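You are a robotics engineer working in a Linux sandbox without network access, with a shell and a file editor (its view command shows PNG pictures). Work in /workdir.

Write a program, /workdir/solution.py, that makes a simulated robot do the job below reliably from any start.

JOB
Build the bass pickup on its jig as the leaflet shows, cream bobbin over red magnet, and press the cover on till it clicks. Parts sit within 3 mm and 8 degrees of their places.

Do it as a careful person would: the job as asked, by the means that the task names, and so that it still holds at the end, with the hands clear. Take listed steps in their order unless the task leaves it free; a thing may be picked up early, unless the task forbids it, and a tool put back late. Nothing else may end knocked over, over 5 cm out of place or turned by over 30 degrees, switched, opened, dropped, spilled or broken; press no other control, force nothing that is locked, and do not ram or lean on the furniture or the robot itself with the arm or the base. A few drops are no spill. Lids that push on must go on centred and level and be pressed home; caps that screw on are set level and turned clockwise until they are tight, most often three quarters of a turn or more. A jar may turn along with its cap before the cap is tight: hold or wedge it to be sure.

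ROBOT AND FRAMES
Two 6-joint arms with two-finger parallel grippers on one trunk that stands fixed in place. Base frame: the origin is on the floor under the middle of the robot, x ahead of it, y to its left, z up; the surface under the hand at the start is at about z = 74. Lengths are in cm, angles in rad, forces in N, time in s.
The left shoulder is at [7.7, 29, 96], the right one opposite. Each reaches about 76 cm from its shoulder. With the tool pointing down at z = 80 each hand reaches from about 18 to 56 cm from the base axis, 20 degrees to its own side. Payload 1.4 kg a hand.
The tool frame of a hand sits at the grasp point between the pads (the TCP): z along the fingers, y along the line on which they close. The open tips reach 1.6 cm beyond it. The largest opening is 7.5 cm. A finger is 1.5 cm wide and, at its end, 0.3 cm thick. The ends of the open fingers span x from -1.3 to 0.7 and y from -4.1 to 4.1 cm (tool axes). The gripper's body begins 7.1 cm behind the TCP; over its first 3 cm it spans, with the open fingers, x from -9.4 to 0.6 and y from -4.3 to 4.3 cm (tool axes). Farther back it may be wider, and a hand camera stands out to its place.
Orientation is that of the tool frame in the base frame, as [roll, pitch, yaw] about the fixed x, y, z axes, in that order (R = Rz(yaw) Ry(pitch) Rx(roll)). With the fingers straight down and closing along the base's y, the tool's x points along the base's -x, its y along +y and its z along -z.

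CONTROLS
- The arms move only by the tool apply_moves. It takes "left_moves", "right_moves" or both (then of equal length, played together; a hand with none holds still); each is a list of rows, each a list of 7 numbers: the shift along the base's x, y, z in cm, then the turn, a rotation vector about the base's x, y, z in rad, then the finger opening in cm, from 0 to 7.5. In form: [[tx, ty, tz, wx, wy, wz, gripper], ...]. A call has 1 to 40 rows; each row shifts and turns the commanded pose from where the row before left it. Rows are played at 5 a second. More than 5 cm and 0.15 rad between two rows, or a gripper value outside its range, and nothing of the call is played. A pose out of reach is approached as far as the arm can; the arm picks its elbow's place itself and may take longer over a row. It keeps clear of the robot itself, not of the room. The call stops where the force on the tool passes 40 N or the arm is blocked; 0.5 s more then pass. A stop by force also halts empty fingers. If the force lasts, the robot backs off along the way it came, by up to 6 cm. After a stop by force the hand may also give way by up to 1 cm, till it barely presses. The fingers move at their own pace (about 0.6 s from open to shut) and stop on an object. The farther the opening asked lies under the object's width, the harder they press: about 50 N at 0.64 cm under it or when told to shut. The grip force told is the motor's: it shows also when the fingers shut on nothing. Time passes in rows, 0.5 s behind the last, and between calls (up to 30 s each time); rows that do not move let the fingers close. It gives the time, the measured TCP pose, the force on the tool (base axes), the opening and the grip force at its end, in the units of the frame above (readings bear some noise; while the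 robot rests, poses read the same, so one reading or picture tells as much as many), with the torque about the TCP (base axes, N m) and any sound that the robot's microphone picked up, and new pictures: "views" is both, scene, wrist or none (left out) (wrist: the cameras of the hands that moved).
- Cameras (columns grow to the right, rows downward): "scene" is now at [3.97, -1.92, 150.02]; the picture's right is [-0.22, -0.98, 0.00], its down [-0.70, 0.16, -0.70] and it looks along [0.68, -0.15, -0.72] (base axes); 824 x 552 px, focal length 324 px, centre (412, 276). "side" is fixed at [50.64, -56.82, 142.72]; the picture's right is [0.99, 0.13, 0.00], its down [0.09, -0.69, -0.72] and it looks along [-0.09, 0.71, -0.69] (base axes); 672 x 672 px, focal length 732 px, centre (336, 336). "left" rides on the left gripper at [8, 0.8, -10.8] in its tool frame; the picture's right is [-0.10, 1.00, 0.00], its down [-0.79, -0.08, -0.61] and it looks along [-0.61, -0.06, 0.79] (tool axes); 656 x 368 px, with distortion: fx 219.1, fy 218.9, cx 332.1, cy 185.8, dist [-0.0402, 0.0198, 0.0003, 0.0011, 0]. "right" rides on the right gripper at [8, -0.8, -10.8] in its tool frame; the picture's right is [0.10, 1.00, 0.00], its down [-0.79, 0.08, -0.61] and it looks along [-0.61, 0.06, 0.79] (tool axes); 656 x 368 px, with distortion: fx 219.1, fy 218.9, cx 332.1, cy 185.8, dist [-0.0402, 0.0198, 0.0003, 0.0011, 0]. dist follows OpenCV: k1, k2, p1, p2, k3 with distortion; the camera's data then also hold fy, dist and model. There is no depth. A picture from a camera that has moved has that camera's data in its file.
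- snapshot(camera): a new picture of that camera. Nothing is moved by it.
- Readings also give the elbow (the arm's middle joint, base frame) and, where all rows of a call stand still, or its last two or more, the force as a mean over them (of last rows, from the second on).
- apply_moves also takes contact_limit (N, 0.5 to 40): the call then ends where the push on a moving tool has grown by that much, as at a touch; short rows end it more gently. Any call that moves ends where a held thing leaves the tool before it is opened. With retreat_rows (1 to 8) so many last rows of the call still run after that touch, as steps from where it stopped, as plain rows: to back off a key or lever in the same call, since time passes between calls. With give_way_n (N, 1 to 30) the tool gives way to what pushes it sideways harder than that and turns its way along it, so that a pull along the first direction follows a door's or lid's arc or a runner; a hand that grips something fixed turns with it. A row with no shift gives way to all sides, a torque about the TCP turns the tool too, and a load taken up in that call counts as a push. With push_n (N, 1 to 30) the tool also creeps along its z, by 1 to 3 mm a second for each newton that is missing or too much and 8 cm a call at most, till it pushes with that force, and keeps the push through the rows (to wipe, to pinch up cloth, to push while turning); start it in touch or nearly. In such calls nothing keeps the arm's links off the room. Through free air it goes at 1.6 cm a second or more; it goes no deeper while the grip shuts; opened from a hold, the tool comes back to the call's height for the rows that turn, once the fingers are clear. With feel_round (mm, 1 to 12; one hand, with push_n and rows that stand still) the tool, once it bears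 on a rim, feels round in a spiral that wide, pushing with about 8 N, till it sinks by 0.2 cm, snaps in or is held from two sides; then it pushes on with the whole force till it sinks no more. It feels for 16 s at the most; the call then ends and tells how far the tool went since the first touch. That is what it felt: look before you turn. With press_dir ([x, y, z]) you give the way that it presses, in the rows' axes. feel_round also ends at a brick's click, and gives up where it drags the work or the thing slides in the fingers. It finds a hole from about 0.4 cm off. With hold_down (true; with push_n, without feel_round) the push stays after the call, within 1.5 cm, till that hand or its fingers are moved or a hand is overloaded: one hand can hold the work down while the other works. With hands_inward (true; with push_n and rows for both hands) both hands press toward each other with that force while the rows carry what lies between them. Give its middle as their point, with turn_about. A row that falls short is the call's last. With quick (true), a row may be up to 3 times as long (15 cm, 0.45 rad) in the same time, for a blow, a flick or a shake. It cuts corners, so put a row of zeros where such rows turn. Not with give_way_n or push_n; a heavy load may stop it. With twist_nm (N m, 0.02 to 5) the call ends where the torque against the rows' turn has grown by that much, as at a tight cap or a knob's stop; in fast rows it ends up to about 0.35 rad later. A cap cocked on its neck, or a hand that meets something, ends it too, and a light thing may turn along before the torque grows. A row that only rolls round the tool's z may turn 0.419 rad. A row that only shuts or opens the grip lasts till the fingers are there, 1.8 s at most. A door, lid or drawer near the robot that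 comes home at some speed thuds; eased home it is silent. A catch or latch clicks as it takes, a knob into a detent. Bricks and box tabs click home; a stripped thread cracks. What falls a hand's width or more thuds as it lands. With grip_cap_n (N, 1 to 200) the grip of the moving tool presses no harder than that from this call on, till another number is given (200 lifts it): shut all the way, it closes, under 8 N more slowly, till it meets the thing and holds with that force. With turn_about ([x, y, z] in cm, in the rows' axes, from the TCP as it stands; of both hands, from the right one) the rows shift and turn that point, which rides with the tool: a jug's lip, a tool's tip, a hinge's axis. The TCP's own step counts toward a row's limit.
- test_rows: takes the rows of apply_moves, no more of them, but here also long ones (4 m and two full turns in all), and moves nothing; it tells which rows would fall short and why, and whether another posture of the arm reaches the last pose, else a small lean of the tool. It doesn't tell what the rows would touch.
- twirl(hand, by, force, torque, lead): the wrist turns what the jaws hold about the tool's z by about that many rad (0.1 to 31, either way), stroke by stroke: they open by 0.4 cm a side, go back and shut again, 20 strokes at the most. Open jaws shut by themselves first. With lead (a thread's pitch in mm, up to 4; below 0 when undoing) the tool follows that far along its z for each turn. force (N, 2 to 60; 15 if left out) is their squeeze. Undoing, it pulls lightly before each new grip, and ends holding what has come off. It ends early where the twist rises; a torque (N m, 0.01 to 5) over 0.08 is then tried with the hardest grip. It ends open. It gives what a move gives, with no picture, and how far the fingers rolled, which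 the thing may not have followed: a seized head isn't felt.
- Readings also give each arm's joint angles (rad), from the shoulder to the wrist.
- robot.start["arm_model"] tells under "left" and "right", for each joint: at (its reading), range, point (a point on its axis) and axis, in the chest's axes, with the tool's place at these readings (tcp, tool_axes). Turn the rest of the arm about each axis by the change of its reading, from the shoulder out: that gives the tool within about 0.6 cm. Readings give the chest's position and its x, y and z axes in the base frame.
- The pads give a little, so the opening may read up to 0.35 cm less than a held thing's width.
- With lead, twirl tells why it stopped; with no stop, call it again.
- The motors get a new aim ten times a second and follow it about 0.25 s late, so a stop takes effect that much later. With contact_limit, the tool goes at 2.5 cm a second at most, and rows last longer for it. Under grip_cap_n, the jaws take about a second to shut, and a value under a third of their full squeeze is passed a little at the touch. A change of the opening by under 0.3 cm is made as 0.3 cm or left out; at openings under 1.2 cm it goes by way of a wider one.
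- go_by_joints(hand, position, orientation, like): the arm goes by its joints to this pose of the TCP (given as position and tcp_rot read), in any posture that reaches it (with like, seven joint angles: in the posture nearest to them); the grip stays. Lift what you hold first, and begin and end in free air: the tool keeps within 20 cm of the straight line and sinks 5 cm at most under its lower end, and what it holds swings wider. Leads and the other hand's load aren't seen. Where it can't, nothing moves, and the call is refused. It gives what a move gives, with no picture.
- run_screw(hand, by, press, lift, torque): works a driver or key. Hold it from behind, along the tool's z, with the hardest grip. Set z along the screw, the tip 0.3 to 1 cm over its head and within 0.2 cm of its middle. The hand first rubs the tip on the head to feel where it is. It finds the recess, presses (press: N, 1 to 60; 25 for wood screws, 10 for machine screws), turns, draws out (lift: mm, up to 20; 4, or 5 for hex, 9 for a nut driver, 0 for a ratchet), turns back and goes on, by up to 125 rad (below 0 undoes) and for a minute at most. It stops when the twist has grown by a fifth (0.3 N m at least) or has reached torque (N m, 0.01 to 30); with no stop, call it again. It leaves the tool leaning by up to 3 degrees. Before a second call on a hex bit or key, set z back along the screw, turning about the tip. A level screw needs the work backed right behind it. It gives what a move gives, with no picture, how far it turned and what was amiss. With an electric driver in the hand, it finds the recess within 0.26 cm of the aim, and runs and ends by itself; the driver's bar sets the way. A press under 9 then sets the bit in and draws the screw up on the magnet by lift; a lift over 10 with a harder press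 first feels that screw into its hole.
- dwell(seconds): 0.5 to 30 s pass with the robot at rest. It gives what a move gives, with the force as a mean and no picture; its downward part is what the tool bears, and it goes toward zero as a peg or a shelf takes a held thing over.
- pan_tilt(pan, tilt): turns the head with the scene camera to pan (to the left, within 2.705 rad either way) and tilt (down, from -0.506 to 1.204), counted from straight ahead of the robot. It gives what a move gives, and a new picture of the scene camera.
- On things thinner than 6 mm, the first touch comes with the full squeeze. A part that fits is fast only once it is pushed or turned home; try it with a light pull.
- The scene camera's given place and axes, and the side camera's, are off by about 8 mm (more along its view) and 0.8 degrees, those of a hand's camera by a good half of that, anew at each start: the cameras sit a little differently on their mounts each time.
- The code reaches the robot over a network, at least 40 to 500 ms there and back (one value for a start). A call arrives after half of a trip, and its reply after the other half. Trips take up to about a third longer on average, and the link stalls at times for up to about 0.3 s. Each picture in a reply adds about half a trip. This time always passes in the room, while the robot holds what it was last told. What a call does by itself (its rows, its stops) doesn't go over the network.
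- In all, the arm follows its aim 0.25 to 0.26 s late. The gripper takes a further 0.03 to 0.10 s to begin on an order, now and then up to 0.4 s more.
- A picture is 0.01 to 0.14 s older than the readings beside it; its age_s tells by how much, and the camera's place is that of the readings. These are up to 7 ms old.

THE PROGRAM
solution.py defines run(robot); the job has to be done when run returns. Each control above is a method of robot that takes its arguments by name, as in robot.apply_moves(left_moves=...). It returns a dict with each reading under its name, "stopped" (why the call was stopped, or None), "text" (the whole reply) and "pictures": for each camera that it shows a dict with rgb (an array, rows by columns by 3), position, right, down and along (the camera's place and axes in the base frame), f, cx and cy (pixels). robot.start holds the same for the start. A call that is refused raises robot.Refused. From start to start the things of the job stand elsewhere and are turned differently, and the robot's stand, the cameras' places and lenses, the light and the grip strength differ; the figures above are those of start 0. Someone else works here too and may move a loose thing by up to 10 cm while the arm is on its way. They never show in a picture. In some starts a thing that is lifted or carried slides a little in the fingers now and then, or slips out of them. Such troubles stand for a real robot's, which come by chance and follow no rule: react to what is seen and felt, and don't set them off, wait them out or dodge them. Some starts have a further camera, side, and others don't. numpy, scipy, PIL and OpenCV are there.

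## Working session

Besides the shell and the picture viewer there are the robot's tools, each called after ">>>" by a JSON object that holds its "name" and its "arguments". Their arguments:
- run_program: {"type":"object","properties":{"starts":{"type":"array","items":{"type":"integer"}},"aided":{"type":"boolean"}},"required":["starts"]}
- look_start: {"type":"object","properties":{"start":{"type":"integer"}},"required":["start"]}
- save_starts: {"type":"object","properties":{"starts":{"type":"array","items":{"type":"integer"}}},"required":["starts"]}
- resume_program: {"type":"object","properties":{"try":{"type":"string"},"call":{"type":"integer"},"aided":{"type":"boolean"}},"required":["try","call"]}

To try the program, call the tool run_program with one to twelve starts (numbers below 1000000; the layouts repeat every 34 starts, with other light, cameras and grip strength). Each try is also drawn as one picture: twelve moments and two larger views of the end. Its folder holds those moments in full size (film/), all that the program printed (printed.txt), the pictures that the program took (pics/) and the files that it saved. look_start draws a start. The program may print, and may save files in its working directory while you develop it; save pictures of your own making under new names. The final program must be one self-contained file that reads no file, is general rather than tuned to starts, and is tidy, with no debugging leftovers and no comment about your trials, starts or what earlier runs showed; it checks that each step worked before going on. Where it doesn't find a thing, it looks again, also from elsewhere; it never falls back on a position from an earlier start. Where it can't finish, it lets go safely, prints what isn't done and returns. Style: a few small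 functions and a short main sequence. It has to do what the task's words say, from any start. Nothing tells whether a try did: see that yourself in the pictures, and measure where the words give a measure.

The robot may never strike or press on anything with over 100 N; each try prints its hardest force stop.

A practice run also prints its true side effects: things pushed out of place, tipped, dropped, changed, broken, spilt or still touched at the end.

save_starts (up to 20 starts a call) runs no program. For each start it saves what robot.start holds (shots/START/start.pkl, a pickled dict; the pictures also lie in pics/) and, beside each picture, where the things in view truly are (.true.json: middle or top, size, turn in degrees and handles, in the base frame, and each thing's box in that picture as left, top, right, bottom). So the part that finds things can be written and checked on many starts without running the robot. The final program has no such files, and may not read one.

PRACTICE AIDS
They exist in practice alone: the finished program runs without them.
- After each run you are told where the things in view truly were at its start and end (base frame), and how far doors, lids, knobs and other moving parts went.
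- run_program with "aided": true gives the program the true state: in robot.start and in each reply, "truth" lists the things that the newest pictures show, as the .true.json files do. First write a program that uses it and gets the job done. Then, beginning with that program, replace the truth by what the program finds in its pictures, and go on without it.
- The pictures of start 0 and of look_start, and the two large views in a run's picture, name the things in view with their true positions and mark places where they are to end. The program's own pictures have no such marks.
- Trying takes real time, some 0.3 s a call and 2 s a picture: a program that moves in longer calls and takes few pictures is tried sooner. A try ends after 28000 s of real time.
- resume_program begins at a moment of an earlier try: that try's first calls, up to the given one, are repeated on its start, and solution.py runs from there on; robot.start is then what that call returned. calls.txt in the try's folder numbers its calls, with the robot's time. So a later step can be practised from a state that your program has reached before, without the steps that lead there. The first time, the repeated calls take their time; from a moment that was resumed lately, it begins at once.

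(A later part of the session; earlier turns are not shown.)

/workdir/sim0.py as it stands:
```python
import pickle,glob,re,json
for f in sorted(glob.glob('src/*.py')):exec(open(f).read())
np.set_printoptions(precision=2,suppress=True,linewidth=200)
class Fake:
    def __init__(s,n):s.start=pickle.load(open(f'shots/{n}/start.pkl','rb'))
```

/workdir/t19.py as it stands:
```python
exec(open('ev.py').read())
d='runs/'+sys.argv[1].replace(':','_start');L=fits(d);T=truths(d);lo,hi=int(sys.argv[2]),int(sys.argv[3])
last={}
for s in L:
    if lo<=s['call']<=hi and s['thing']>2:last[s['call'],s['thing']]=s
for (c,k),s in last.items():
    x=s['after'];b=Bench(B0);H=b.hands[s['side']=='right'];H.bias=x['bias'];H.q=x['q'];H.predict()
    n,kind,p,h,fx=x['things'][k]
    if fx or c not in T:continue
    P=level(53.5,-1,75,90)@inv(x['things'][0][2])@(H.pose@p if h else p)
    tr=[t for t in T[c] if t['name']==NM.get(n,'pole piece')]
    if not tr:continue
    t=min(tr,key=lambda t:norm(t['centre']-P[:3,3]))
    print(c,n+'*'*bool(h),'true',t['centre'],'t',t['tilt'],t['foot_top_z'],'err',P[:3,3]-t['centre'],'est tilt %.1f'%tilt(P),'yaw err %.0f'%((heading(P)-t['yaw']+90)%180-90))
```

```bash
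cd /workdir && cat src/e_work.py dev/hook.py mk.sh
```

```text
# ---------------------------------------------------------------- planning

GRIP_DEPTH = dict(plate=0.55, magnet=0.42, bobbin=0.42, pole=0.55, cover=0.4)
# Heights over the seat: where a part hovers clear of all, where its landing aims, and below which it is in.
LANDING = dict(plate=(1.25, 0.65, 0.7), magnet=(1.55, 0.1, 0.22), bobbin=(1.15, 0.5, 0.58), pole=(1.6, 0.8, 0.7), cover=(2.6, 1.3, 1.4))
# A part that lands beside its place slides away from the shoulder under the push, so it lands this much short.
SHORT = dict(plate=0.04, magnet=0.0, bobbin=0.06, pole=0.16, cover=0.12)


def span(part, T):
    """The opening at which the fingers take a part at pose T."""
    return 6.0 if part.kind == "cover" else upright(part, T)[1][1] + 1.0


def grasps(part, T, askew):
    """Poses of the tool in the frame of a part at pose T, each with its cost, the best first."""
    roll, size = upright(part, T)
    height = size[2] / 2 - GRIP_DEPTH[part.kind]
    if part.kind == "cover":  # too far off to be spanned from the side: the fingertips go into two opposite holes
        return [(abs(lean - 39) / 10, pose((0, 0, height)) @ attitude(turn + diagonal, lean) @ pose(-CORNER))
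                for lean, diagonal, turn in product((38, 43, 33, 48, 28), (-20.6, 20.6), (90, -90))]
    offsets = [0] if part.kind == "pole" else [0, 0.6, -0.6, 1.2, -1.2, 1.8, -1.8] + [2.6, -2.6] * askew
    slants = [(0, 0)] + askew * [(0, 12), (0, -12), (0, 24), (0, -24), *product((20, -20), (12, -12))]
    options = [(abs(lean - 32) / 12 + abs(along) + abs(skew) / 6 + abs(cant) / 4,
                roll @ spin(2, turn) @ pose((along, 0, height)) @ spin(0, cant) @ attitude(skew, lean) @ pose(-CORNER))
               for turn, lean, along, (skew, cant) in product((0, 180), range(-10, 50, 5), offsets, slants)]
    return sorted(options, key=lambda option: option[0])


def choose(bench, part, goals, hands, askew=False):
    """The cost, the hand and the grasp of the best way to carry the part to one of the goals."""
    best, fingers = (np.inf, None, None), finger_points(span(part, part.pose))
    for (cost, grasp), hand in product(grasps(part, part.pose, askew), hands):
        tool, cost = part.pose @ grasp, cost + 0.3 * (hand.side == "left")
        if cost < best[0] and bench.room(np.maximum(apply(tool, fingers), (-99, -99, TABLE + 0.2)), part, part.base) > 0.1:
            cost += 0.5 * bench.effort(hand, tool, part)
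            if cost < best[0]:
                cost += min((bench.effort(hand, goal @ grasp, part) for goal in goals), default=np.inf)
                best = (cost, hand, grasp) if cost < best[0] else best
    return best


def spare_places(bench, part):
    """Free places on the table where the right hand can take the part; one on its edge is set down aslant, to fall flat."""
    margin, tool = frame_points(part.size[0] + 2, part.size[1] + 4, 0.1), attitude(0, 45) @ pose(-CORNER)
    steps = sorted(product(range(11, 26, 2), range(-10, 10, 2)), key=lambda step: np.hypot(step[0] - 15, step[1] - 1))
    spots = (bench.jig.pose @ level(y, x, part.size[2] / 2 - 1, heading(part.offset)) for x, y in steps)
    free = (T for T in spots if bench.room(apply(raised(T, 0.3), margin), part) > 0.25
            and min(bench.effort(bench.hands[1], T @ spin(2, turn) @ tool, part, 1.2) for turn in (0, 180)) < 1)
    on_edge = part.kind == "magnet" and (part.holder.opening < 0.85 if part.holder else tilt(part.pose) > 45)
    lies = [pose((0, 0, 0.4)) @ spin(0, roll) for roll in (48, -48, 132, -132)] if on_edge else [np.eye(4)]
    return [T @ spin(2, turn) @ lie for T in islice(free, 2) for turn in (0, 180) for lie in lies]


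def plan(bench, part):
    """A hand, a grasp, and whether they bring the part to its seat or only to a spare place.

    A magnet always goes by way of a spare place, where the right hand sees it and the jig together.
    """
    magnet, cost = part.kind == "magnet", np.inf
    if tilt(part.pose) < 45 and (part.taken or not magnet):
        cost, hand, grasp = choose(bench, part, part.seats(), bench.hands[magnet:])
    if cost > 5:
        detour, *way = choose(bench, part, spare_places(bench, part), bench.hands, magnet)
        if detour + 5 < cost:
            return *way, False
    if cost == np.inf:
        raise Mishap("no grasp reaches it")
    return hand, grasp, True


# ---------------------------------------------------------------- handling

FRESH = doubt(0.08, 0.05, 0.08, 1.0, 0.6, 1.0)  # how a part may sit in the fingers: just taken, or held
SNUG = doubt(0.02, 0.02, 0.02, 0.3, 0.3, 0.3)


def is_seated(part, strict):
    """Strictly, a magnet must lie well between its ribs; the cover is seated here before it is pressed."""
    step, corners = part.misfit()
    if strict and part.kind == "magnet" and abs(corners[:, 1]).max() > 0.135:
        return False
    return norm(step[:2]) < 0.26 and abs(corners[:, 2].max()) < (0.5 if part.kind == "cover" else 0.2) and norm(step[3:]) < 0.09


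def check_grip(bench, hand, part, cov=SNUG):
    """Measure how the part sits between the fingers."""
    if hand.opening < part.size[1:].min() * 0.5:
        raise Mishap("it is not in the hand")
    usual, before, sights = part.match, part.pose, [bench.sight(hand, part)]
    plain, down = part.kind != "pole", np.r_[hand.pose[2, :3], 0, 0, 0]
    slid = doubt(0.03 + 0.3 * plain, 0.04, 0.03 + 0.3 * plain, 0.7, 4, 0.7) + 0.2 ** 2 * np.outer(down, down)
    measure(part, sights, (before, cov, 0), (before, slid, 0.12))
    if plain and part.match < 0.7 * usual:
        steps = RNG.multivariate_normal(np.zeros(6), np.diag([0.6, 0, 0.6, 0, 0.2, 0]) ** 2, 14)
        measure(part, sights, (part.pose, cov, 0), *[(nudge(before, step), slid, 0.15) for step in steps])


def pick(bench, part):
    """Take the part. True if the grasp is one that reaches its seat."""
    hand, grasp, direct = plan(bench, part)
    bench.call(hand)
    bench.travel(hand, raised(part.pose @ grasp, 3.5), grip=span(part, part.pose), look=True)
    if not bench.look(hand, part, doubt(0.2, 0.2, 0.08, 0.4, 0.4, 1.5)):
        raise Mishap("it is not where it was seen")
    hand.ease(raised(part.pose @ grasp, GRIP_DEPTH[part.kind] + 0.8), 0.4)
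    if not bench.look(hand, part, doubt(0.12, 0.12, 0.06, 0.3, 0.3, 1)):
        raise Mishap("it is not where it was seen")
    hand.ease(part.pose @ grasp, 0.11, lift=0.8)
    part.pose, part.holder, part.taken = inv(hand.pose) @ part.pose, hand, True
    part.pose[1, 3] = 0
    hand.hold(4, grip=0)
    hand.rise(2.2, look=True)
    check_grip(bench, hand, part, FRESH)
    return direct


def release(hand, part):
    """Take the strain off the arm, open the fingers a little and draw them up."""
    part.pose, part.holder = hand.pose @ part.pose, None
    hand.relax()
    hand.hold(2, grip=hand.opening + (0.65 if part.kind == "pole" else 0.9))
    hand.rise(2.5)


def put_aside(bench, hand, part):
    """Set the part down on the table, level if the hand can."""
    places = sorted(spare_places(bench, part), key=lambda T: -round(tilt(T @ inv(part.pose)) / 10))
    tools = (raised(T, abs(np.radians(pitch)) * part.size[0] / 2) @ spin(1, pitch) @ inv(part.pose)
             for pitch in (0, 10, -10, 20, -20, 35, -35) for T in places)
    tool = next((T for T in tools if bench.effort(hand, T, part, 0.4) < np.inf), None)
    if tool is None:
        raise Mishap("there is no place to set it down")
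    bench.travel(hand, raised(tool, 3), look=True)
    bench.orient(hand)
    hand.settle(raised(tool, 1.5))
    hand.ease(raised(tool, 0.8), 0.3)
    hand.sink(hand.pose[2, 3] - tool[2, 3] - 0.1, 1.5)
    release(hand, part)


def insert(bench, hand, part):
    """Land the part on its place again and again, till it slips in. False if it never does."""
    sides = [k for k, T in enumerate(part.seats()) if bench.effort(hand, T @ inv(part.pose), part, 0.4) < 5]
    if not sides or part.kind == "magnet" and apply(inv(part.pose), CORNER)[2] < -0.25:
        return False

    def aim(height, aside=(0, 0)):
        return pose((*aside, height)) @ part.seats()[sides[0]] @ inv(part.pose)

    hover, low, home = LANDING[part.kind]
    bench.travel(hand, aim(hover + 1.5), look=True)
    check_grip(bench, hand, part)
    hand.settle(aim(hover + 0.6))
    outward = unit(hand.pose[:2, 3] - hand.points[1, :2])
    lead = -SHORT[part.kind] * outward
    for attempt in range(10):
        aside = lead + RNG.normal(0, min(0.025 * attempt, 0.1), 2)
        for tolerance in (0.06, 0.07, 0.09, 0.12, 0.2):
            hand.settle(aim(hover, aside), look=True)
            check_grip(bench, hand, part)
            if norm(part.misfit()[0][:2] - aside) < tolerance:
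                break
        hand.sink(max(part.misfit()[0][2] - low, 0.2), 2, look=True)
        bench.orient(hand)
        step, corners = part.misfit()
        if corners[:, 2].max() < home and norm(step[:2]) < 0.5 and (part.kind != "magnet" or abs(corners[:, 1]).max() < 0.1):
            return True
        if part.kind == "magnet":
            lead = np.clip(lead - 0.5 * step[:2], -0.2, 0.2)
    hand.rise(2)
    return False


def press(bench, part, force, along=0.0):
    """Push on the part's top with the shut fingertips, harder and harder up to that force. True at a click."""
    top = part.pose @ pose((along, 0, part.size[2] / 2 + 0.1))
    hands = sorted(bench.hands, key=lambda hand: hand.pose[2, 3])
    tools = ((hand, top @ attitude(yaw, lean) @ pose(-CORNER)) for hand, lean, yaw in product(hands, range(20, 50, 4), (90, -90)))
    hand, tool = next((way for way in tools if bench.effort(*way, part) < 0.7), (None, None))
    if hand is None:
        raise Mishap("it can't be reached to be pressed")
    bench.call(hand)
    bench.travel(hand, raised(tool, 2.5), grip=0, look=True)
    bench.orient(hand)
    hand.ease(raised(tool, 0.8), 0.15)
    hand.clicked = False
    hand.sink(0.8, 2)
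    for _ in range(2, force, 2):
        hand.play([hand.command + hand.strain(2)] * 2)
        if hand.clicked:
            break
    hand.relax()
    hand.rise(2.5)
    return hand.clicked


def check_pole(bench, pole):
    """Measure how a pole stands that has been let go over its hole."""
    hand, seat, cov = min(bench.hands, key=lambda hand: hand.pose[2, 3]), pole.seats()[0], doubt(0.06, 0.06, 0.2, 1, 1, 0)
    if norm(hand.pose[:3, 3] - seat[:3, 3]) > 6:
        bench.look_down(hand, pole)
    if not measure(pole, [bench.sight(hand, pole)], (seat, cov, 0), (raised(seat, 0.5), cov, 0.05), (raised(seat, 1), cov, 0.05)):
        raise Mishap("it is not in its hole")


def fasten(part):
    """From now on the part is a landmark."""
    seat = part.seats()[0]
    yaw = heading(seat) + (heading(part.pose) - heading(seat) + 90) % 180 - 90
    part.pose, part.fixed = level(*part.pose[:2, 3], seat[2, 3], yaw), True


def get_clear(bench, part):
    """After a mishap: note if the part has left the hand, and lift the hands."""
    if part.holder and part.holder.opening < 0.3:
        part.pose, part.holder = level(*part.holder.pose[:2, 3], TABLE + part.size[2] / 2, 0), None
    for hand in bench.hands:
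        if hand.pose[2, 3] < TABLE + 8:
            hand.rise(3)


def install(bench, part):
    """Bring the part to its seat, in as many tries as it takes."""
    trouble = pressed = direct = False
    for attempt in range(12):
        try:
            if trouble:
                get_clear(bench, part)
            trouble = False
            if not part.holder:
                if part.kind != "pole":
                    bench.locate(part)
                elif norm(part.misfit()[0][:2]) < 0.5:
                    check_pole(bench, part)
                if is_seated(part, attempt < 5):
                    fasten(part)
                    return True
                pressed = not pressed and part.kind != "magnet" and norm(part.misfit()[0][:2]) < 0.26
                if pressed:
                    press(bench, part, 6)
                    continue
                direct = pick(bench, part)
            if direct and insert(bench, part.holder, part):
                release(part.holder, part)
            else:
                put_aside(bench, part.holder, part)
        except Mishap as mishap:
            print(f"{part.name}: {mishap}")
            trouble = True
    return False


def run(robot):
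    bench = Bench(robot)
    view = bench.overview()
    bench.find_fixtures(view)
    bench.find_parts(view)
    for hand in bench.hands[::-1]:
        bench.calibrate(hand)
        if hand.side == "right":
            bench.measure_tray(hand)
    for part in bench.parts:
        if not install(bench, part):
            break
    else:
        for along in (0, 2, -2):
            if press(bench, part, 28, along):
                break
    bench.park(*bench.hands)


# ---- development hooks
import pickle, time, sys, copy, builtins
np.set_printoptions(precision=2, suppress=True, linewidth=200)
TRACE = open("trace.txt", "w", buffering=1)
DEG = np.array([1, 1, 1, 57.3, 57.3, 57.3])
CALLS = [0, 0.0]
NPIC = dict(left=0, right=0, scene=0)
def say(*a): builtins.print(f"[{CALLS[0]} {CALLS[1]:.0f}s]", *a, file=TRACE)
def print(*a): say("PRINT", *a); builtins.print(*a)
class Spy:
    def __init__(s, r): s.r = r; s.start = r.start; s.Refused = r.Refused; s.truth = {}
    def __getattr__(s, n):
        def f(**k):
            o = getattr(s.r, n)(**k); CALLS[0] += 1; CALLS[1] = o.get("time", CALLS[1])
            odd = [l for l in o["text"].split("\n") if "reach" in l or not l.startswith(("time:", "left", "right", "chest", "head pan", "stops so far"))]
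            if o["stopped"] or odd: say("  !", n, o["stopped"], " | ".join(odd)[:400])
            for c in o.get("pictures") or {}: NPIC[c] = NPIC.get(c, 0) + 1
            if "truth" in o and o.get("pictures"): pickle.dump((CALLS[0], o["truth"]), open("truth.pkl", "ab"))
            return o
        return f
def off(part):
    T = part.holder.pose @ part.pose if part.holder else part.pose
    return gap(max(part.seats(), key=lambda S: S[:3, 0] @ T[:3, 0]), T) * DEG
def snap(b, hand):
    return dict(eye=hand.eye, opening=hand.opening, bias=hand.bias, bias_cov=hand.bias_cov, q=hand.q, sag=hand.sag,
                things=[(t.name, t.kind, t.pose, t.holder and t.holder.side, t.fixed) for t in b.things])
_fit, LAST = fit, []
def fit(*a, **k): r = _fit(*a, **k); LAST.append(r); return r
_orient, NOTE = Bench.orient, [""]
def orient(b, hand, guess=None):
    before, h0 = snap(b, hand), hand.pose; LAST.clear()
    r = _orient(b, hand, guess)
    NOTE[0] = f"[{' '.join(f'{f.match:.2f}/{f.seen}' for f in LAST)} dh {norm(gap(h0, hand.pose)[:3]):.2f}]"
    pickle.dump(dict(call=CALLS[0], side=hand.side, pic=NPIC[hand.side], thing=0, before=before, after=snap(b, hand)), open("fits.pkl", "ab"))
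    if guess is not None: say("  cal", hand.side, NOTE[0], hand.bias[:6] * 1e3, hand.bias[6:])
    return r
_sight, CUR = Bench.sight, [None, None]
def sight(b, hand, thing): CUR[:] = b, hand; return _sight(b, hand, thing)
_measure = measure
def measure(thing, sights, *options):
    b, hand = CUR
    before, p0 = snap(b, hand), thing.pose; LAST.clear()
    r = _measure(thing, sights, *options)
    pickle.dump(dict(call=CALLS[0], side=hand.side, pic=NPIC[hand.side], thing=b.things.index(thing), before=before, after=snap(b, hand), n=len(sights)), open("fits.pkl", "ab"))
    if (thing.fixed or thing.kind == "rest") and r: return r
    if thing.holder and thing.match > 0.45 and norm(gap(p0, thing.pose)[:3]) < 0.04 and norm(gap(p0, thing.pose)[3:]) < 0.02: return r
    near = thing.base is not None and thing.base.fixed and norm(off(thing)[:2]) < 1 and not thing.holder
    d = gap(p0, thing.pose) * DEG
    M = [f.match for f in LAST]
    say(f"  {hand.side[0]} {thing.name}{'*' if thing.holder else ''} {thing.match:.2f}#{M.index(thing.match)}{f'({M[0]:.2f})' if M.index(thing.match) else ''} {NOTE[0]} d {norm(d[:3]):.2f}/{norm(d[3:]):.1f}",
        f"OFF{off(thing).round(2)}" if near else "" if thing.holder else f"at{thing.pose[:3, 3]} {heading(thing.pose):.0f} {tilt(thing.pose):.0f}")
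    NOTE[0] = ""
    return r
_sink, _settle = Hand.sink, Hand.settle
HELD, RES = [None], []
def settle(H, target, *a, **k):
    _settle(H, target, *a, **k); g = gap(target, H.pose); RES.append(f"{norm(g[:2]):.2f}/{g[2]:.2f}")
    pickle.dump(dict(call=CALLS[0], side=H.side, g=g, q=H.q, sag=H.sag, way=H.way, cmd=H.command), open("settle.pkl", "ab"))
def sink(H, depth, force, **k):
    b = CUR[0]; part = next((t for t in b.parts if t.holder is H), None)
    o = part and off(part)
    _sink(H, depth, force, **k)
    if k.get("look"): LANDED[:] = [(part, o)]
LANDED = []
def orient2(b, hand, guess=None):
    r = orient(b, hand, guess)
    if LANDED:
        part, o = LANDED.pop()
        say(f"  LAND {NOTE[0]} {' '.join(RES[-4:])} from {o[:3].round(2)} to {off(part).round(2)} F{hand.reply[hand.side + '_wrist_force'][2]}"); NOTE[0] = ""; RES.clear()
    return r
Hand.sink, Hand.settle = sink, settle
_release = release
def release(hand, part):
    p0 = hand.pose; R = []; pl = hand.play
    def play(*a, **k): pl(*a, **k); R.append(gap(p0, hand.pose)[:3])
    hand.play = play
    try: _release(hand, part)
    finally: del hand.play
    say("  release", *R, "sag", (hand.sag * 1e3).round())
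Bench.sight, Bench.orient = sight, orient2
def traced(name, show=lambda r, *a: r):
    f = globals()[name]
    def g(*a, **k):
        try: r = f(*a, **k)
        except Mishap as e: say(name, "MISHAP", e); raise
        say(name, next((x.name for x in a if isinstance(x, Thing)), ""), show(r, *a))
        return r
    globals()[name] = g
def showplan(r, b, part, *a):
    H, g, direct = r
    if H is None: return None
    T = part.pose @ g
    return f"{H.side} {direct} tilt {180 - tilt(T):.0f} yaw {np.degrees(np.arctan2(-T[0, 1], T[1, 1])):.0f} at {apply(g, CORNER)} q {np.degrees(H.joints(T)[0]).round()}"
traced("plan", showplan)
traced("pick", lambda r, b, part: f"open {part.holder.opening} corner {apply(inv(part.pose), CORNER)}")
for n in "put_aside install".split(): traced(n)
traced("press", lambda r, b, *a: (r, [h.reply[h.side + "_wrist_force"] for h in b.hands][0]))
_run = run
def run(robot):
    t0 = time.process_time()
    try: _run(Spy(robot))
    except Exception:
        import traceback; say(traceback.format_exc()); raise
    finally: say("END cpu", round(time.process_time() - t0), "pics", NPIC)
#!/bin/sh
cd /workdir; cat src/*.py dev/hook.py "$@" > solution.py; python3 -m py_compile solution.py
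```

View /workdir/start0/pics/000_side.png

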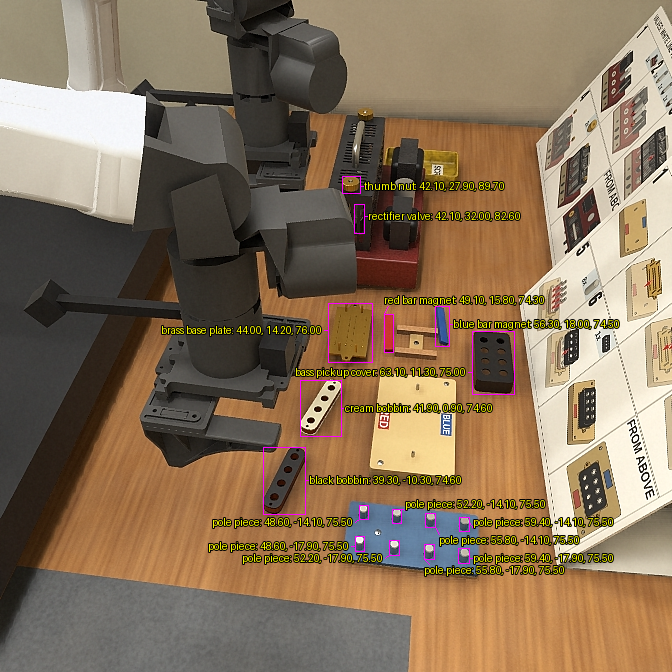

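```bash
cd /workdir && ls && ls dev && cat dev/ed.py dev/x3.py t30.py sm.sh trc.sh mkstate.py ov.py && ls tries | tail -12
```

```text
__pycache__
ba.pkl
ba.py
cams.pkl
dev
err.pkl
ev.py
fing.py
fing2.py
fv.pkl
geo.py
kin.py
m0.png
m1.png
mk.sh
mkstate.py
mont.py
ov.py
pics
runs
shots
sim0.py
sm.sh
solution.py
src
start0
t1.py
t10.py
t11.py
t12.py
t13.py
t14.py
t15.py
t16.py
t17.py
t18.py
t19.py
t2.py
t20.py
t21.py
t22.py
t23.py
t24.py
t25.py
t26.py
t27.py
t28.py
t29.py
t3.py
t30.py
t31.py
t4.py
t5.py
t6.py
t7.py
t8.py
t9.py
tl.py
trc.sh
e1.py
e2.py
e3.py
e4.py
e5.py
ed.py
hook.py
kin0.py
lib0.py
state.py
vis0.py
x1.py
x2.py
x3.py
xc.py
A,B,C,D,E=['src/'+n for n in('a_geom.py','b_vision.py','c_arm.py','d_job.py','e_work.py')]
def sub(f,a,b):
    s=open(f).read();assert s.count(a)==1,(f,a,s.count(a));open(f,'w').write(s.replace(a,b))
def between(f,a,b,new):
    s=open(f).read();i=s.index(a);j=s.index(b,i) if b else len(s);open(f,'w').write(s[:i]+new+s[j:])
def rep(hand, tag, ref):
    r = hand.reply
    say(tag, "d", gap(ref, hand.pose) * DEG, "F", r[hand.side + "_wrist_force"], "T", r[hand.side + "_torque"], [(t["name"][:9], t["centre"], t["foot_top_z"]) for t in r.get("truth", []) if "cover" in t["name"]])
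def _run(robot):
    bench = restore(robot)
    part = bench.parts[-1]
    fasten(part)
    hand = bench.hands[1]
    hand.restate()
    bench.look_down(hand, part)
    tool = next(T for T in (raised(part.pose, 1.05 + 0.1) @ attitude(-90, lean) @ pose(-CORNER) for lean in range(10, 50, 3)) if bench.admits(hand, T, part, margin=EASY))
    say("lean", 180 - tilt(tool), np.degrees(hand.joints(tool)[0]), hand.strain(30))
    bench.travel(hand, raised(tool, 2.5), grip=0, look=True); bench.orient(hand)
    hand.ease(raised(tool, 0.9), 0.15, look=True); bench.orient(hand)
    hand.settle(tool, force=2, look=True); rep(hand, 2, tool)
    base = hand.command - hand.strain(2)
    for f in (6, 10, 14, 18, 22, 26, 30, 34):
        try: hand.play(np.linspace(hand.command, base + hand.strain(f), 4)[[1, 2, 3, 3, 3]], look=True)
        except Mishap as e: say("MISHAP", e); break
        finally: rep(hand, f, tool)
        if "click" in hand.reply["text"]: break
    hand.play(np.linspace(hand.command, hand.q + hand.sag, 5)[1:]); rep(hand, "off", tool)
    hand.rise(2.5, look=True); rep(hand, "up", tool)
    part.fixed = False
    bench.spot(part)
    bench.park(*bench.hands)
exec(open('t10.py').read().split("if __name__")[0])
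rng=np.random.default_rng(int(sys.argv[1])+100*int(sys.argv[3]))
for n in range(int(sys.argv[1]),34,int(sys.argv[2])):
    b=setup(n);s='';t0=time.time()
    for H in b.hands:H.bias[:6]=rng.normal(0,1,6)*[.02,.006,.008,.03,.03,.03];H.bias[3]+=.08;H.bias[6:]=rng.normal(0,1,3)*[.5,.5,.1]
    for p in b.parts:
        if p.kind=='pole' and p not in (b.poles[0],b.poles[7]):p.pose=p.seats()[0];continue
        s+=f" {p.name[:3]}"
        for k in range(3):
            try:H,g,direct=plan(b,p)
            except Mishap:s+=' NONE';break
            s+=' '+desc(p,H,g).split('/')[0]
            if direct:break
            P=spare_places(b,p);P=[T for T in P if b.effort(H,T@g,p,.4)<99]
            if not P:s+=' NOPLACE';break
            p.pose=level(*P[0][:2,3],74+p.size[2]/2,heading(P[0]));p.taken=True;s+=f">({p.pose[0,3]:.0f},{p.pose[1,3]:.0f})"
        else:s+=' LOOP'
        p.pose=p.seats()[0];p.fixed=True
    print(n,s,round(time.time()-t0),flush=True)
#!/bin/bash
# summary of a run: per start the events that matter
for d in runs/$1_start*; do echo "== $d $(grep END $d/trace.txt | cut -c1-40)"
awk '/LAND/{n++} /\] pick [a-z]* open/{p++} /\] install [a-z]* (True|False)/{printf "%s%s(%d,%d) ", substr($4,1,3), ($5=="True"?"":"-FAIL"), p, n; n=0; p=0} /\] press /{printf "press%s%s ", $5,$6} END{print ""}' $d/trace.txt
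grep -E 'PRINT|heard|Error' $d/trace.txt | cut -c1-130 | head -${2:-8}; done
trc () 
{ 
    grep -v '^  File\|^    \|cal ' runs/$1/trace.txt | awk -F'[][ ]' -v a=$2 -v b=$3 '$2>=a && $2<=b' | cut -c1-${4:-135}
}
# mkstate.py run:start call -> dev/state.py
exec(open('ev.py').read())
import base64,zlib
run,st=sys.argv[1].split(':');d=f'runs/{run}_start{st}';c=int(sys.argv[2]);L=[s for s in fits(d) if s['call']<=c]
S=Fake(int(st)).start if os.path.exists(f'shots/{st}') else B0.start
def plain(x):
    if isinstance(x,np.ndarray):return x.tolist()
    if isinstance(x,dict):return {k:plain(v) for k,v in x.items()}
    if isinstance(x,(list,tuple)):return [plain(v) for v in x]
    if isinstance(x,np.generic):return x.item()
    return x
D=dict(model=S['arm_model'],chest=S['chest position'],hands={s['side']:s['after'] for s in L},things=L[-1]['after']['things'])
open('dev/state.py','w').write('STATE = '+repr(plain(D))+'''
def restore(robot):
    r = robot.pan_tilt(pan=0, tilt=1.0)
    class R: start = dict(r, arm_model=STATE["model"], pictures={s: r["pictures"]["scene"] for s in ("left", "right")}, **{"chest position": STATE["chest"]})
    b = Bench(R); b.robot = robot
    for h in b.hands:
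        x = STATE["hands"][h.side]; h.robot = robot
        h.eye, h.bias, h.bias_cov, h.sag = (np.array(x[k]) for k in ("eye", "bias", "bias_cov", "sag"))
        h.read(r); h.command = h.q + h.sag; h.grip = min(h.opening, 7.5)
    for t, (n, k, p, hd, fx) in zip(b.things, STATE["things"]):
        t.pose, t.fixed, t.holder, t.match = np.array(p), fx, hd and b.hands[hd == "right"], 0.6
        if t.holder: t.holder.grip = 0
    b.amplifier = [(b.jig.pose @ inv(level(53.5, -1, 75, 90)) @ pose((52.4, 41, TABLE)), box) for box in BOXES["amplifier"]]
    return b
''')
# ov.py zoom crop cols run:start call... : overlay of logged looks (negative call: no overlay)
import sys,os
exec(open('sim0.py').read())
from PIL import Image
def fits(d):
    L=[];f=open(d+'/fits.pkl','rb')
    try:
        while 1:L.append(pickle.load(f))
    except EOFError:pass
    for s in L:s['dir']=d
    return L
def pic(s,side=None,k=None):
    p=sorted(glob.glob(f"{s['dir']}/pics/*_{side or s['side']}.png"))[k or s['pic']]
    j=json.load(open(p[:-3]+'json'));j['rgb']=np.array(Image.open(p).convert('RGB'));return View(j)
B0=Fake(0)
def rebuild(s,when='after'):
    b=Bench(B0);x=s[when];H=b.hands[s['side']=='right']
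    H.bias=x['bias'];H.q=x['q'];H.bias_cov=x.get('bias_cov',H.bias_cov*0+np.diag(np.r_[BACKLASH,.03,.03,.03])**2);H.predict()
    H.eye=x['eye'];H.opening=x['opening'];H.view=pic(s)
    for t,(n,k,p,h,st) in zip(b.things,x['things']):t.pose,t.fixed=p,st;t.holder=h and b.hands[h=='right']
    return b,H,b.things[s['thing']]
def draw(b,H,th,z=1,crop=None,gain=1):
    v=H.view;im=cv2.resize(np.clip(v.image*gain,0,255).astype(np.uint8)[...,::-1],None,fx=z,fy=z,interpolation=cv2.INTER_CUBIC)
    for t in th:
        P,uv,_,ok=trace(v,visible(t,H.sees(t)@t.pose,b.hulls(H,t)),H.sees(t)@t.pose)
        for u in uv[ok]:cv2.circle(im,tuple(np.round(((u+.5)*z-.5)*16).astype(int)),12,(0,255,0) if t is not th[-1] else (255,0,255),-1,cv2.LINE_AA,4)
    if crop:x0,y0,x1,y1=[int(c*z) for c in crop];im=im[y0:y1,x0:x1]
    return im.copy()
def sheet(ims,cols,out='m0.png'):
    while len(ims)%cols:ims.append(0*ims[0])
    cv2.imwrite(out,np.vstack([np.hstack(ims[i:i+cols]) for i in range(0,len(ims),cols)]))
if __name__=='__main__':
    z=float(sys.argv[1]);crop=None if sys.argv[2]=='-' else list(map(int,sys.argv[2].split(',')));ims=[]
    for a in sys.argv[4:]:
        if not a.lstrip('-').isdigit():d='runs/'+a.replace(':','_start');L=fits(d);continue
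        S=[x for x in L if x['call']==abs(int(a))];b,H,t=rebuild(S[-1]);t=b.things[max(x['thing'] for x in S)]
        im=draw(b,H,[x for x in b.things if x.fixed and x is not t]+[t] if int(a)>0 else [],z,crop);cv2.putText(im,a,(3,14),0,.5,(0,255,0),1);ims.append(im)
    sheet(ims,int(sys.argv[3]))ls: cannot access 'tries': No such file or directory
```

```bash
cd /workdir && . ./trc.sh; trc 019_start5 183 200 260; echo; trc 018_start16 450 462 260; echo; trc 019_start18 244 256 260; ls runs/019_start5; grep -l "left the" runs/*/trace.txt | head -30
```

```text
[187 497s]   r pole* 0.54#0 [0.69/491 dh 0.09] d 0.08/0.2 
[187 497s] pick pole open 0.77 corner [-0.14  0.02  0.43]
[191 510s]   ! apply_moves stopped in row 12 (right hand): the held thing left the tool; the commanded pose is now the measured one stopped in row 12 (right hand): the held thing left the tool; the commanded pose is now the measured one
[191 510s] PRINT pole: stopped in row 12 (right hand): the held thing left the tool; the commanded pose is now the measured one
[192 512s] plan MISHAP no grasp reaches it
[192 512s] pick MISHAP no grasp reaches it
[192 512s] PRINT pole: no grasp reaches it
[192 512s] plan MISHAP no grasp reaches it
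[192 512s] pick MISHAP no grasp reaches it
[192 512s] PRINT pole: no grasp reaches it
[192 512s] plan MISHAP no grasp reaches it
[192 512s] pick MISHAP no grasp reaches it
[192 512s] PRINT pole: no grasp reaches it
[192 512s] plan MISHAP no grasp reaches it
[192 512s] pick MISHAP no grasp reaches it
[192 512s] PRINT pole: no grasp reaches it
[192 512s] plan MISHAP no grasp reaches it
[192 512s] pick MISHAP no grasp reaches it
[192 512s] PRINT pole: no grasp reaches it
[192 512s] plan MISHAP no grasp reaches it
[192 512s] pick MISHAP no grasp reaches it
[192 512s] PRINT pole: no grasp reaches it
[192 512s] plan MISHAP no grasp reaches it
[192 512s] pick MISHAP no grasp reaches it
[192 512s] PRINT pole: no grasp reaches it
[192 512s] plan MISHAP no grasp reaches it
[192 512s] pick MISHAP no grasp reaches it
[192 512s] PRINT pole: no grasp reaches it
[192 512s] plan MISHAP no grasp reaches it
[192 512s] pick MISHAP no grasp reaches it
[192 512s] PRINT pole: no grasp reaches it
[192 512s] plan MISHAP no grasp reaches it
[192 512s] pick MISHAP no grasp reaches it
[192 512s] PRINT pole: no grasp reaches it
[192 512s] plan MISHAP no grasp reaches it
[192 512s] pick MISHAP no grasp reaches it
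[192 512s] PRINT pole: no grasp reaches it
[192 512s] install pole False
[194 519s] END cpu 23 pics {'left': 28, 'right': 58, 'scene': 1}

[450 1306s]   r pole* 0.40#1(0.18) [0.56/480 dh 0.16] d 0.30/1.5 
[453 1315s]   r pole* 0.41#0 [0.57/446 dh 0.05] d 0.01/0.1 
[457 1328s]   LAND [0.63/439 dh 0.04] 0.26/0.20 0.18/-0.02 0.21/0.07 0.24/0.05 from [-0.13  0.2   1.69] to [-0.01  0.16  1.19  0.03 -0.72  0.53] F4.0
[458 1330s]   ! apply_moves stopped in row 2 (right hand): the held thing left the tool; the commanded pose is now the measured one stopped in row 2 (right hand): the held thing left the tool; the commanded pose is now the measured one
[458 1330s] PRINT pole: stopped in row 2 (right hand): the held thing left the tool; the commanded pose is now the measured one
[459 1332s] plan MISHAP no grasp reaches it
[459 1332s] pick MISHAP no grasp reaches it
[459 1332s] PRINT pole: no grasp reaches it
[459 1332s] plan MISHAP no grasp reaches it
[459 1332s] pick MISHAP no grasp reaches it
[459 1332s] PRINT pole: no grasp reaches it
[459 1332s] plan MISHAP no grasp reaches it
[459 1332s] pick MISHAP no grasp reaches it
[459 1332s] PRINT pole: no grasp reaches it
[459 1332s] plan MISHAP no grasp reaches it
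[459 1332s] pick MISHAP no grasp reaches it
[459 1332s] PRINT pole: no grasp reaches it
[459 1332s] plan MISHAP no grasp reaches it
[459 1332s] pick MISHAP no grasp reaches it
[459 1332s] PRINT pole: no grasp reaches it
[459 1332s] plan MISHAP no grasp reaches it
[459 1332s] pick MISHAP no grasp reaches it
[459 1332s] PRINT pole: no grasp reaches it
[459 1332s] plan MISHAP no grasp reaches it
[459 1332s] pick MISHAP no grasp reaches it
[459 1332s] PRINT pole: no grasp reaches it
[459 1332s] plan MISHAP no grasp reaches it
[459 1332s] pick MISHAP no grasp reaches it
[459 1332s] PRINT pole: no grasp reaches it
[459 1332s] plan MISHAP no grasp reaches it
[459 1332s] pick MISHAP no grasp reaches it
[459 1332s] PRINT pole: no grasp reaches it
[459 1332s] plan MISHAP no grasp reaches it
[459 1332s] pick MISHAP no grasp reaches it
[459 1332s] PRINT pole: no grasp reaches it
[459 1332s] plan MISHAP no grasp reaches it
[459 1332s] pick MISHAP no grasp reaches it
[459 1332s] PRINT pole: no grasp reaches it
[459 1332s] install pole False
[461 1339s] END cpu 51 pics {'left': 14, 'right': 285, 'scene': 1}

[245 631s]   release [ 0.05  0.06 -0.06] [ 0.04  0.06 -0.06] [0.19 0.18 2.61] sag [ 1. -4. -9.  4.  7.  4.]
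[246 632s]   r pole 0.58#0 [0.63/428 dh 0.18] d 0.47/1.0 OFF[-0.02 -0.01 -0.1   0.35 -0.49  0.  ]
[246 632s] install pole True
[246 632s] plan pole right True tilt 30 yaw 25 at [0.   0.   0.35] q [12. 42. 99. 11. 81. -9.]
[247 636s]   r pole 0.53#0 [0.67/507 dh 0.32] d 0.08/0.1 at[ 51.   -17.34  75.52] 25 0
[249 640s]   r pole 0.50#0 [0.65/506 dh 0.07] d 0.03/0.1 at[ 50.99 -17.31  75.52] 25 0
[252 647s]   ! apply_moves stopped in row 3 (right hand): the held thing left the tool; the commanded pose is now the measured one stopped in row 3 (right hand): the held thing left the tool; the commanded pose is now the measured one
[252 647s] pick MISHAP stopped in row 3 (right hand): the held thing left the tool; the commanded pose is now the measured one
[252 647s] PRINT pole: stopped in row 3 (right hand): the held thing left the tool; the commanded pose is now the measured one
[253 649s] plan pole right True tilt 30 yaw -0 at [0.   0.   0.35] q [ 15.  42. 100.  10.  95.  15.]
[254 652s]   r pole 0.19#0 [0.68/500 dh 0.25] d 0.00/0.0 at[ 50.67 -17.56  74.9 ] 0 0
[254 652s] pick MISHAP it is not where it was seen
[254 652s] PRINT pole: it is not where it was seen
[255 654s] plan pole right True tilt 30 yaw -0 at [0.   0.   0.35] q [ 15.  42. 100.  10.  95.  15.]
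[256 656s]   r pole 0.12#0 [0.67/500 dh 0.04] d 0.00/0.0 at[ 50.67 -17.56  74.9 ] 0 0
[256 656s] pick MISHAP it is not where it was seen
[256 656s] PRINT pole: it is not where it was seen
calls.txt
film
film.png
fits.pkl
pics
printed.txt
settle.pkl
solution.py
trace.txt
truth.pkl
runs/018_start16/trace.txt
runs/018_start6/trace.txt
runs/019_start18/trace.txt
runs/019_start5/trace.txt
```

```bash
cd /workdir && . ./trc.sh; trc 019_start4 0 60 200; cat ev.py | head -50; cat t10.py | head -40
```

```text
[8 26s]   r tray 0.76#0 [0.80/166 dh 0.14] d 0.34/0.1 at[ 55.26 -14.77  74.57] 0 0
[15 48s]   l plate 0.61#0 [0.78/149 dh 0.11] d 0.10/1.0 at[45.43 15.38 75.23] 90 1
[15 48s]   l plate 0.60#0  d 0.08/0.9 at[45.39 15.39 75.3 ] 90 0
[15 48s] plan plate right True tilt 40 yaw 90 at [ 0.    0.   -0.43] q [ 42.  69.  51.  36.  62. -39.]
[18 60s]   r plate 0.52#0 [0.00/0 0.00/0 dh 0.00] d 0.70/0.5 at[45.35 16.01 75.61] 90 0
[21 68s]   r plate 0.50#0 [0.00/0 0.00/0 dh 0.00] d 0.26/0.3 at[45.55 15.85 75.59] 90 0
[24 74s]   r plate* 0.50#0 [0.00/0 0.00/0 dh 0.00] d 0.09/0.4 
[24 74s] pick plate open 4.9 corner [-0.05 -0.02 -0.55]
[30 93s]   r plate* 0.51#1(0.26) [0.12/116 0.15/116 dh 0.00] d 0.04/3.7 
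[32 98s]   LAND [0.12/121 0.18/121 dh 0.00] 0.15/0.09 0.48/-1.17 0.52/0.45 1.13/-0.48 from [-1.41 -0.24  0.57] to [-0.5   0.06  1.21  1.5  -0.21  0.34] F2.6
[33 102s]   r plate* 0.52#1(0.28) [0.06/124 0.13/126 dh 0.00] d 0.06/4.7 
[34 105s]   r plate* 0.44#0 [0.14/111 0.13/111 dh 0.00] d 0.00/0.2 
[36 111s]   r plate* 0.44#0 [0.15/127 0.16/127 dh 0.00] d 0.01/0.1 
[37 114s]   r plate* 0.44#0 [0.51/113 dh 0.76] d 0.03/0.6 
[38 116s]   LAND [0.45/106 0.54/106 dh 0.29] 0.16/0.00 0.24/0.43 0.23/0.58 0.38/-0.02 from [-0.88 -0.27  0.65] to [-0.87 -0.24  0.65 -0.94  2.56 -0.36] F3.1
[44 135s]   LAND [0.27/84 0.36/74 dh 0.00] 1.02/-1.24 0.09/-0.90 0.17/-0.80 0.18/0.00 from [-0.25 -0.08  1.25] to [-0.34 -0.33 -0.13 -0.64  0.37 -0.29] F1.1
[47 140s]   release [0.22 0.06 0.01] [0.25 0.07 0.02] [0.72 0.32 3.53] sag [ -2.   2. -33.  10. -15.   0.]
[50 145s]   r plate 0.37#2(0.00) [0.17/211 0.30/213 dh 0.00] d 0.37/1.4 OFF[-0.2  -0.81  0.23  0.31  0.36  1.33]
[50 145s] plan plate left True tilt 45 yaw -89 at [ 0.    0.   -0.43] q [ 25.  66.  56.  37.  50. -53.]
[53 157s]   l plate 0.22#0 [0.68/219 dh 0.43] d 0.00/0.0 OFF[-0.2  -0.81  0.23  0.31  0.36  1.33]
[53 157s] pick MISHAP it is not where it was seen
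[53 157s] PRINT plate: it is not where it was seen
[56 163s]   l plate 0.62#3(0.00) [0.78/234 dh 0.15] d 0.33/1.2 at[55.88  0.51 76.19] 91 1
[56 163s]   l plate 0.62#0  d 0.10/0.8 at[55.94  0.48 76.13] 91 0
[56 163s] plan plate left True tilt 45 yaw -89 at [ 0.    0.   -0.43] q [ 23.  69.  49.  42.  49. -56.]
[57 168s]   l plate 0.73#0 [0.74/225 dh 0.26] d 0.03/0.1 at[55.92  0.47 76.14] 90 0
[60 175s]   l plate 0.73#0 [0.67/179 dh 0.03] d 0.02/0.2 at[55.92  0.49 76.13] 91 0
exec(open('ov.py').read().split("if __name__")[0])
NM=dict(plate='brass base plate',red='red bar magnet',blue='blue bar magnet',cream='cream bobbin',black='black bobbin',cover='bass pickup cover')
def truths(d):
    f=open(d+'/truth.pkl','rb');L={}
    try:
        while 1:c,t=pickle.load(f);L[c]=t
    except EOFError:pass
    return L
def tobench(b):return b.jig.pose@inv(level(53.5,-1,75,90))
def truepose(b,tr,t):
    x=[x for x in tr if x['name']==NM[t.name]]
    if not x:return None,None
    return tobench(b)@level(*x[0]['centre'],x[0]['yaw']),x[0]['tilt']
exec(open('sim0.py').read())
import time,sys
from PIL import Image
NM=dict(plate='brass base plate',red='red bar magnet',blue='blue bar magnet',cream='cream bobbin',black='black bobbin',cover='bass pickup cover')
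def setup(n):
    b=Bench(Fake(n));tr=[]
    for cam in('scene','side','left','right'):tr+=json.load(open(f'shots/{n}/pics/000_{cam}.true.json'))['things']
    tr={t['name']:t for t in tr}
    b.jig.pose=level(53.5,-1,75,90);b.tray.pose=level(54,-16,74.575,0)
    b.amplifier=[(pose((52.5,41,74)),x) for x in BOXES['amplifier']];b.rest.pose=level(52.7,14.25,74.15,90)
    for pole, place in zip(b.poles, product((-5.4, -1.8, 1.8, 5.4), (-1.9, 1.9), [0.925])):pole.pose = level(*apply(b.tray.pose, place),25)
    for p in b.parts:
        if p.name in NM:
            t=tr[NM[p.name]];p.pose=level(*t['centre'],t['yaw']);p.tl=t['tilt']
            if p.kind=='plate':p.pose[2,3]=75.325
            if t['tilt']>60:p.pose=p.pose@spin(0,90)
    return b
def desc(part,H,g):
    if H is None:return 'NONE'
    T=part.pose@g;c=apply(g,CORNER)
    return f"{H.side[0]}{180-tilt(T):.0f}/{c[0]:.1f}/{np.degrees(np.arctan2(-T[0,1],T[1,1])):.0f}"
if __name__=='__main__':
  for n in range(int(sys.argv[1]),34,2):
    b=setup(n);s='';t0=time.time()
    for p in b.parts:
        if p.kind in sys.argv[2:]:
            try:H,g,_=plan(b,p)
            except Mishap:H,g=None,None
            direct=H is not None and tilt(p.pose)<45 and any(b.admits(H,T@g,p,1,EASY) for T in p.seats())
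            s+=f" {p.name[:3]} {desc(p,H,g)}{'' if direct else '*'}"
        p.pose=p.seats()[0];p.fixed=True
    print(n,s,round(time.time()-t0),flush=True)
```

```bash
cd /workdir && python3 ov.py 1 - 2 019:4 18 25 30 33 37 44 && python3 t19.py 019:4 10 60; grep cal runs/019_start4/trace.txt | head -8
```

```text
15 plate true [44.0, 14.2, 76.0] t 0 [75.2, 76.8] err [ 0.09 -0.01 -0.7 ] est tilt 0.0 yaw err -0
18 plate true [44.0, 14.2, 76.0] t 0 [75.2, 76.8] err [ 0.05  0.61 -0.39] est tilt 0.4 yaw err 0
21 plate true [44.0, 14.2, 76.0] t 0 [75.2, 76.8] err [ 0.25  0.45 -0.41] est tilt 0.4 yaw err -0
24 plate* true [43.7, 13.9, 78.0] t 1 [77.1, 78.9] err [ 0.26  0.62 -0.31] est tilt 0.9 yaw err -0
25 plate* true [52.7, -1.7, 78.2] t 2 [77.2, 79.2] err [ 0.16  0.25 -0.78] est tilt 1.9 yaw err 0
27 plate* true [53.0, -1.4, 77.9] t 1 [77.0, 78.8] err [-0.02  0.   -0.63] est tilt 1.0 yaw err -0
28 plate* true [52.9, -1.3, 78.1] t 1 [77.2, 78.9] err [ 0.05  0.07 -0.67] est tilt 0.4 yaw err -0
29 plate* true [52.7, -1.4, 77.8] t 1 [76.9, 78.7] err [ 0.1   0.   -0.68] est tilt 0.8 yaw err 0
30 plate* true [51.8, -1.7, 77.5] t 3 [76.4, 78.6] err [1.18 0.54 0.35] est tilt 3.0 yaw err 0
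31 plate* true [52.1, -1.2, 77.4] t 3 [76.4, 78.4] err [-0.02 -0.03 -0.68] est tilt 2.6 yaw err -0
33 plate* true [51.7, -1.6, 77.3] t 5 [76.1, 78.6] err [2.24 0.74 1.48] est tilt 5.2 yaw err -0
34 plate* true [51.8, -1.4, 77.3] t 1 [76.5, 78.2] err [1.51 0.48 0.1 ] est tilt 0.5 yaw err -1
35 plate* true [52.1, -1.6, 77.8] t 1 [76.9, 78.6] err [1.52 0.43 0.04] est tilt 0.3 yaw err -0
36 plate* true [52.7, -1.3, 77.8] t 1 [76.9, 78.6] err [0.75 0.04 0.19] est tilt 0.4 yaw err -0
37 plate* true [52.6, -1.2, 77.4] t 2 [76.5, 78.4] err [ 0.01 -0.06 -0.6 ] est tilt 2.0 yaw err -0
39 plate* true [52.8, -0.9, 77.6] t 2 [76.7, 78.6] err [-0.02 -0.07 -0.58] est tilt 1.7 yaw err -0
40 plate* true [53.5, -1.0, 77.4] t 2 [76.4, 78.3] err [-1.05 -0.43 -1.26] est tilt 2.5 yaw err -0
41 plate* true [54.3, -0.6, 77.7] t 1 [76.9, 78.6] err [-0.83 -0.33 -1.21] est tilt 0.6 yaw err 0
42 plate* true [54.2, -0.7, 77.8] t 1 [76.9, 78.7] err [-0.92 -0.42 -1.21] est tilt 0.5 yaw err -1
43 plate* true [54.2, -0.7, 78.6] t 1 [77.8, 79.4] err [-0.96 -0.37 -1.2 ] est tilt 0.5 yaw err -0
50 plate true [54.6, -0.7, 76.8] t 0 [76.0, 77.6] err [-1.3  -1.11 -0.45] est tilt 0.5 yaw err 0
53 plate true [54.6, -0.7, 76.8] t 0 [76.0, 77.6] err [-1.3  -1.11 -0.45] est tilt 0.5 yaw err 0
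56 plate true [54.6, -0.7, 76.8] t 0 [76.0, 77.6] err [ 0.04 -0.02 -0.67] est tilt 0.1 yaw err -0
57 plate true [54.6, -0.7, 76.8] t 0 [76.0, 77.6] err [ 0.02 -0.03 -0.66] est tilt 0.1 yaw err -1
60 plate true [54.6, -0.7, 76.8] t 0 [76.0, 77.6] err [ 0.02 -0.01 -0.67] est tilt 0.2 yaw err -0
[6 18s]   cal right [0.80/157 dh 2.26] [ 12.56  -1.88  -3.69 -88.62 -12.5    0.26] [-0.65  0.2  -0.06]
[7 21s]   cal right [0.79/169 dh 0.27] [ -0.27  -1.42  -6.   -87.75 -16.95 -15.13] [-1.14  0.84 -0.11]
[8 26s]   cal right [0.80/166 dh 0.14] [ -5.09  -1.5   -8.42 -86.   -16.84 -20.39] [-1.26  1.17 -0.14]
[11 36s]   cal left [0.83/236 dh 1.61] [ -2.77  -0.53  -1.24 -38.45   6.57 -39.21] [ 0.28  1.05 -0.04]
[12 39s]   cal left [0.85/206 dh 0.10] [ -1.62  -1.23  -0.59 -35.94   8.52 -36.5 ] [0.33 0.96 0.  ]
[13 44s]   cal left [0.81/238 dh 0.16] [  5.37  -0.67  -0.33 -34.27  11.01 -34.21] [ 0.42  1.11 -0.04]
```

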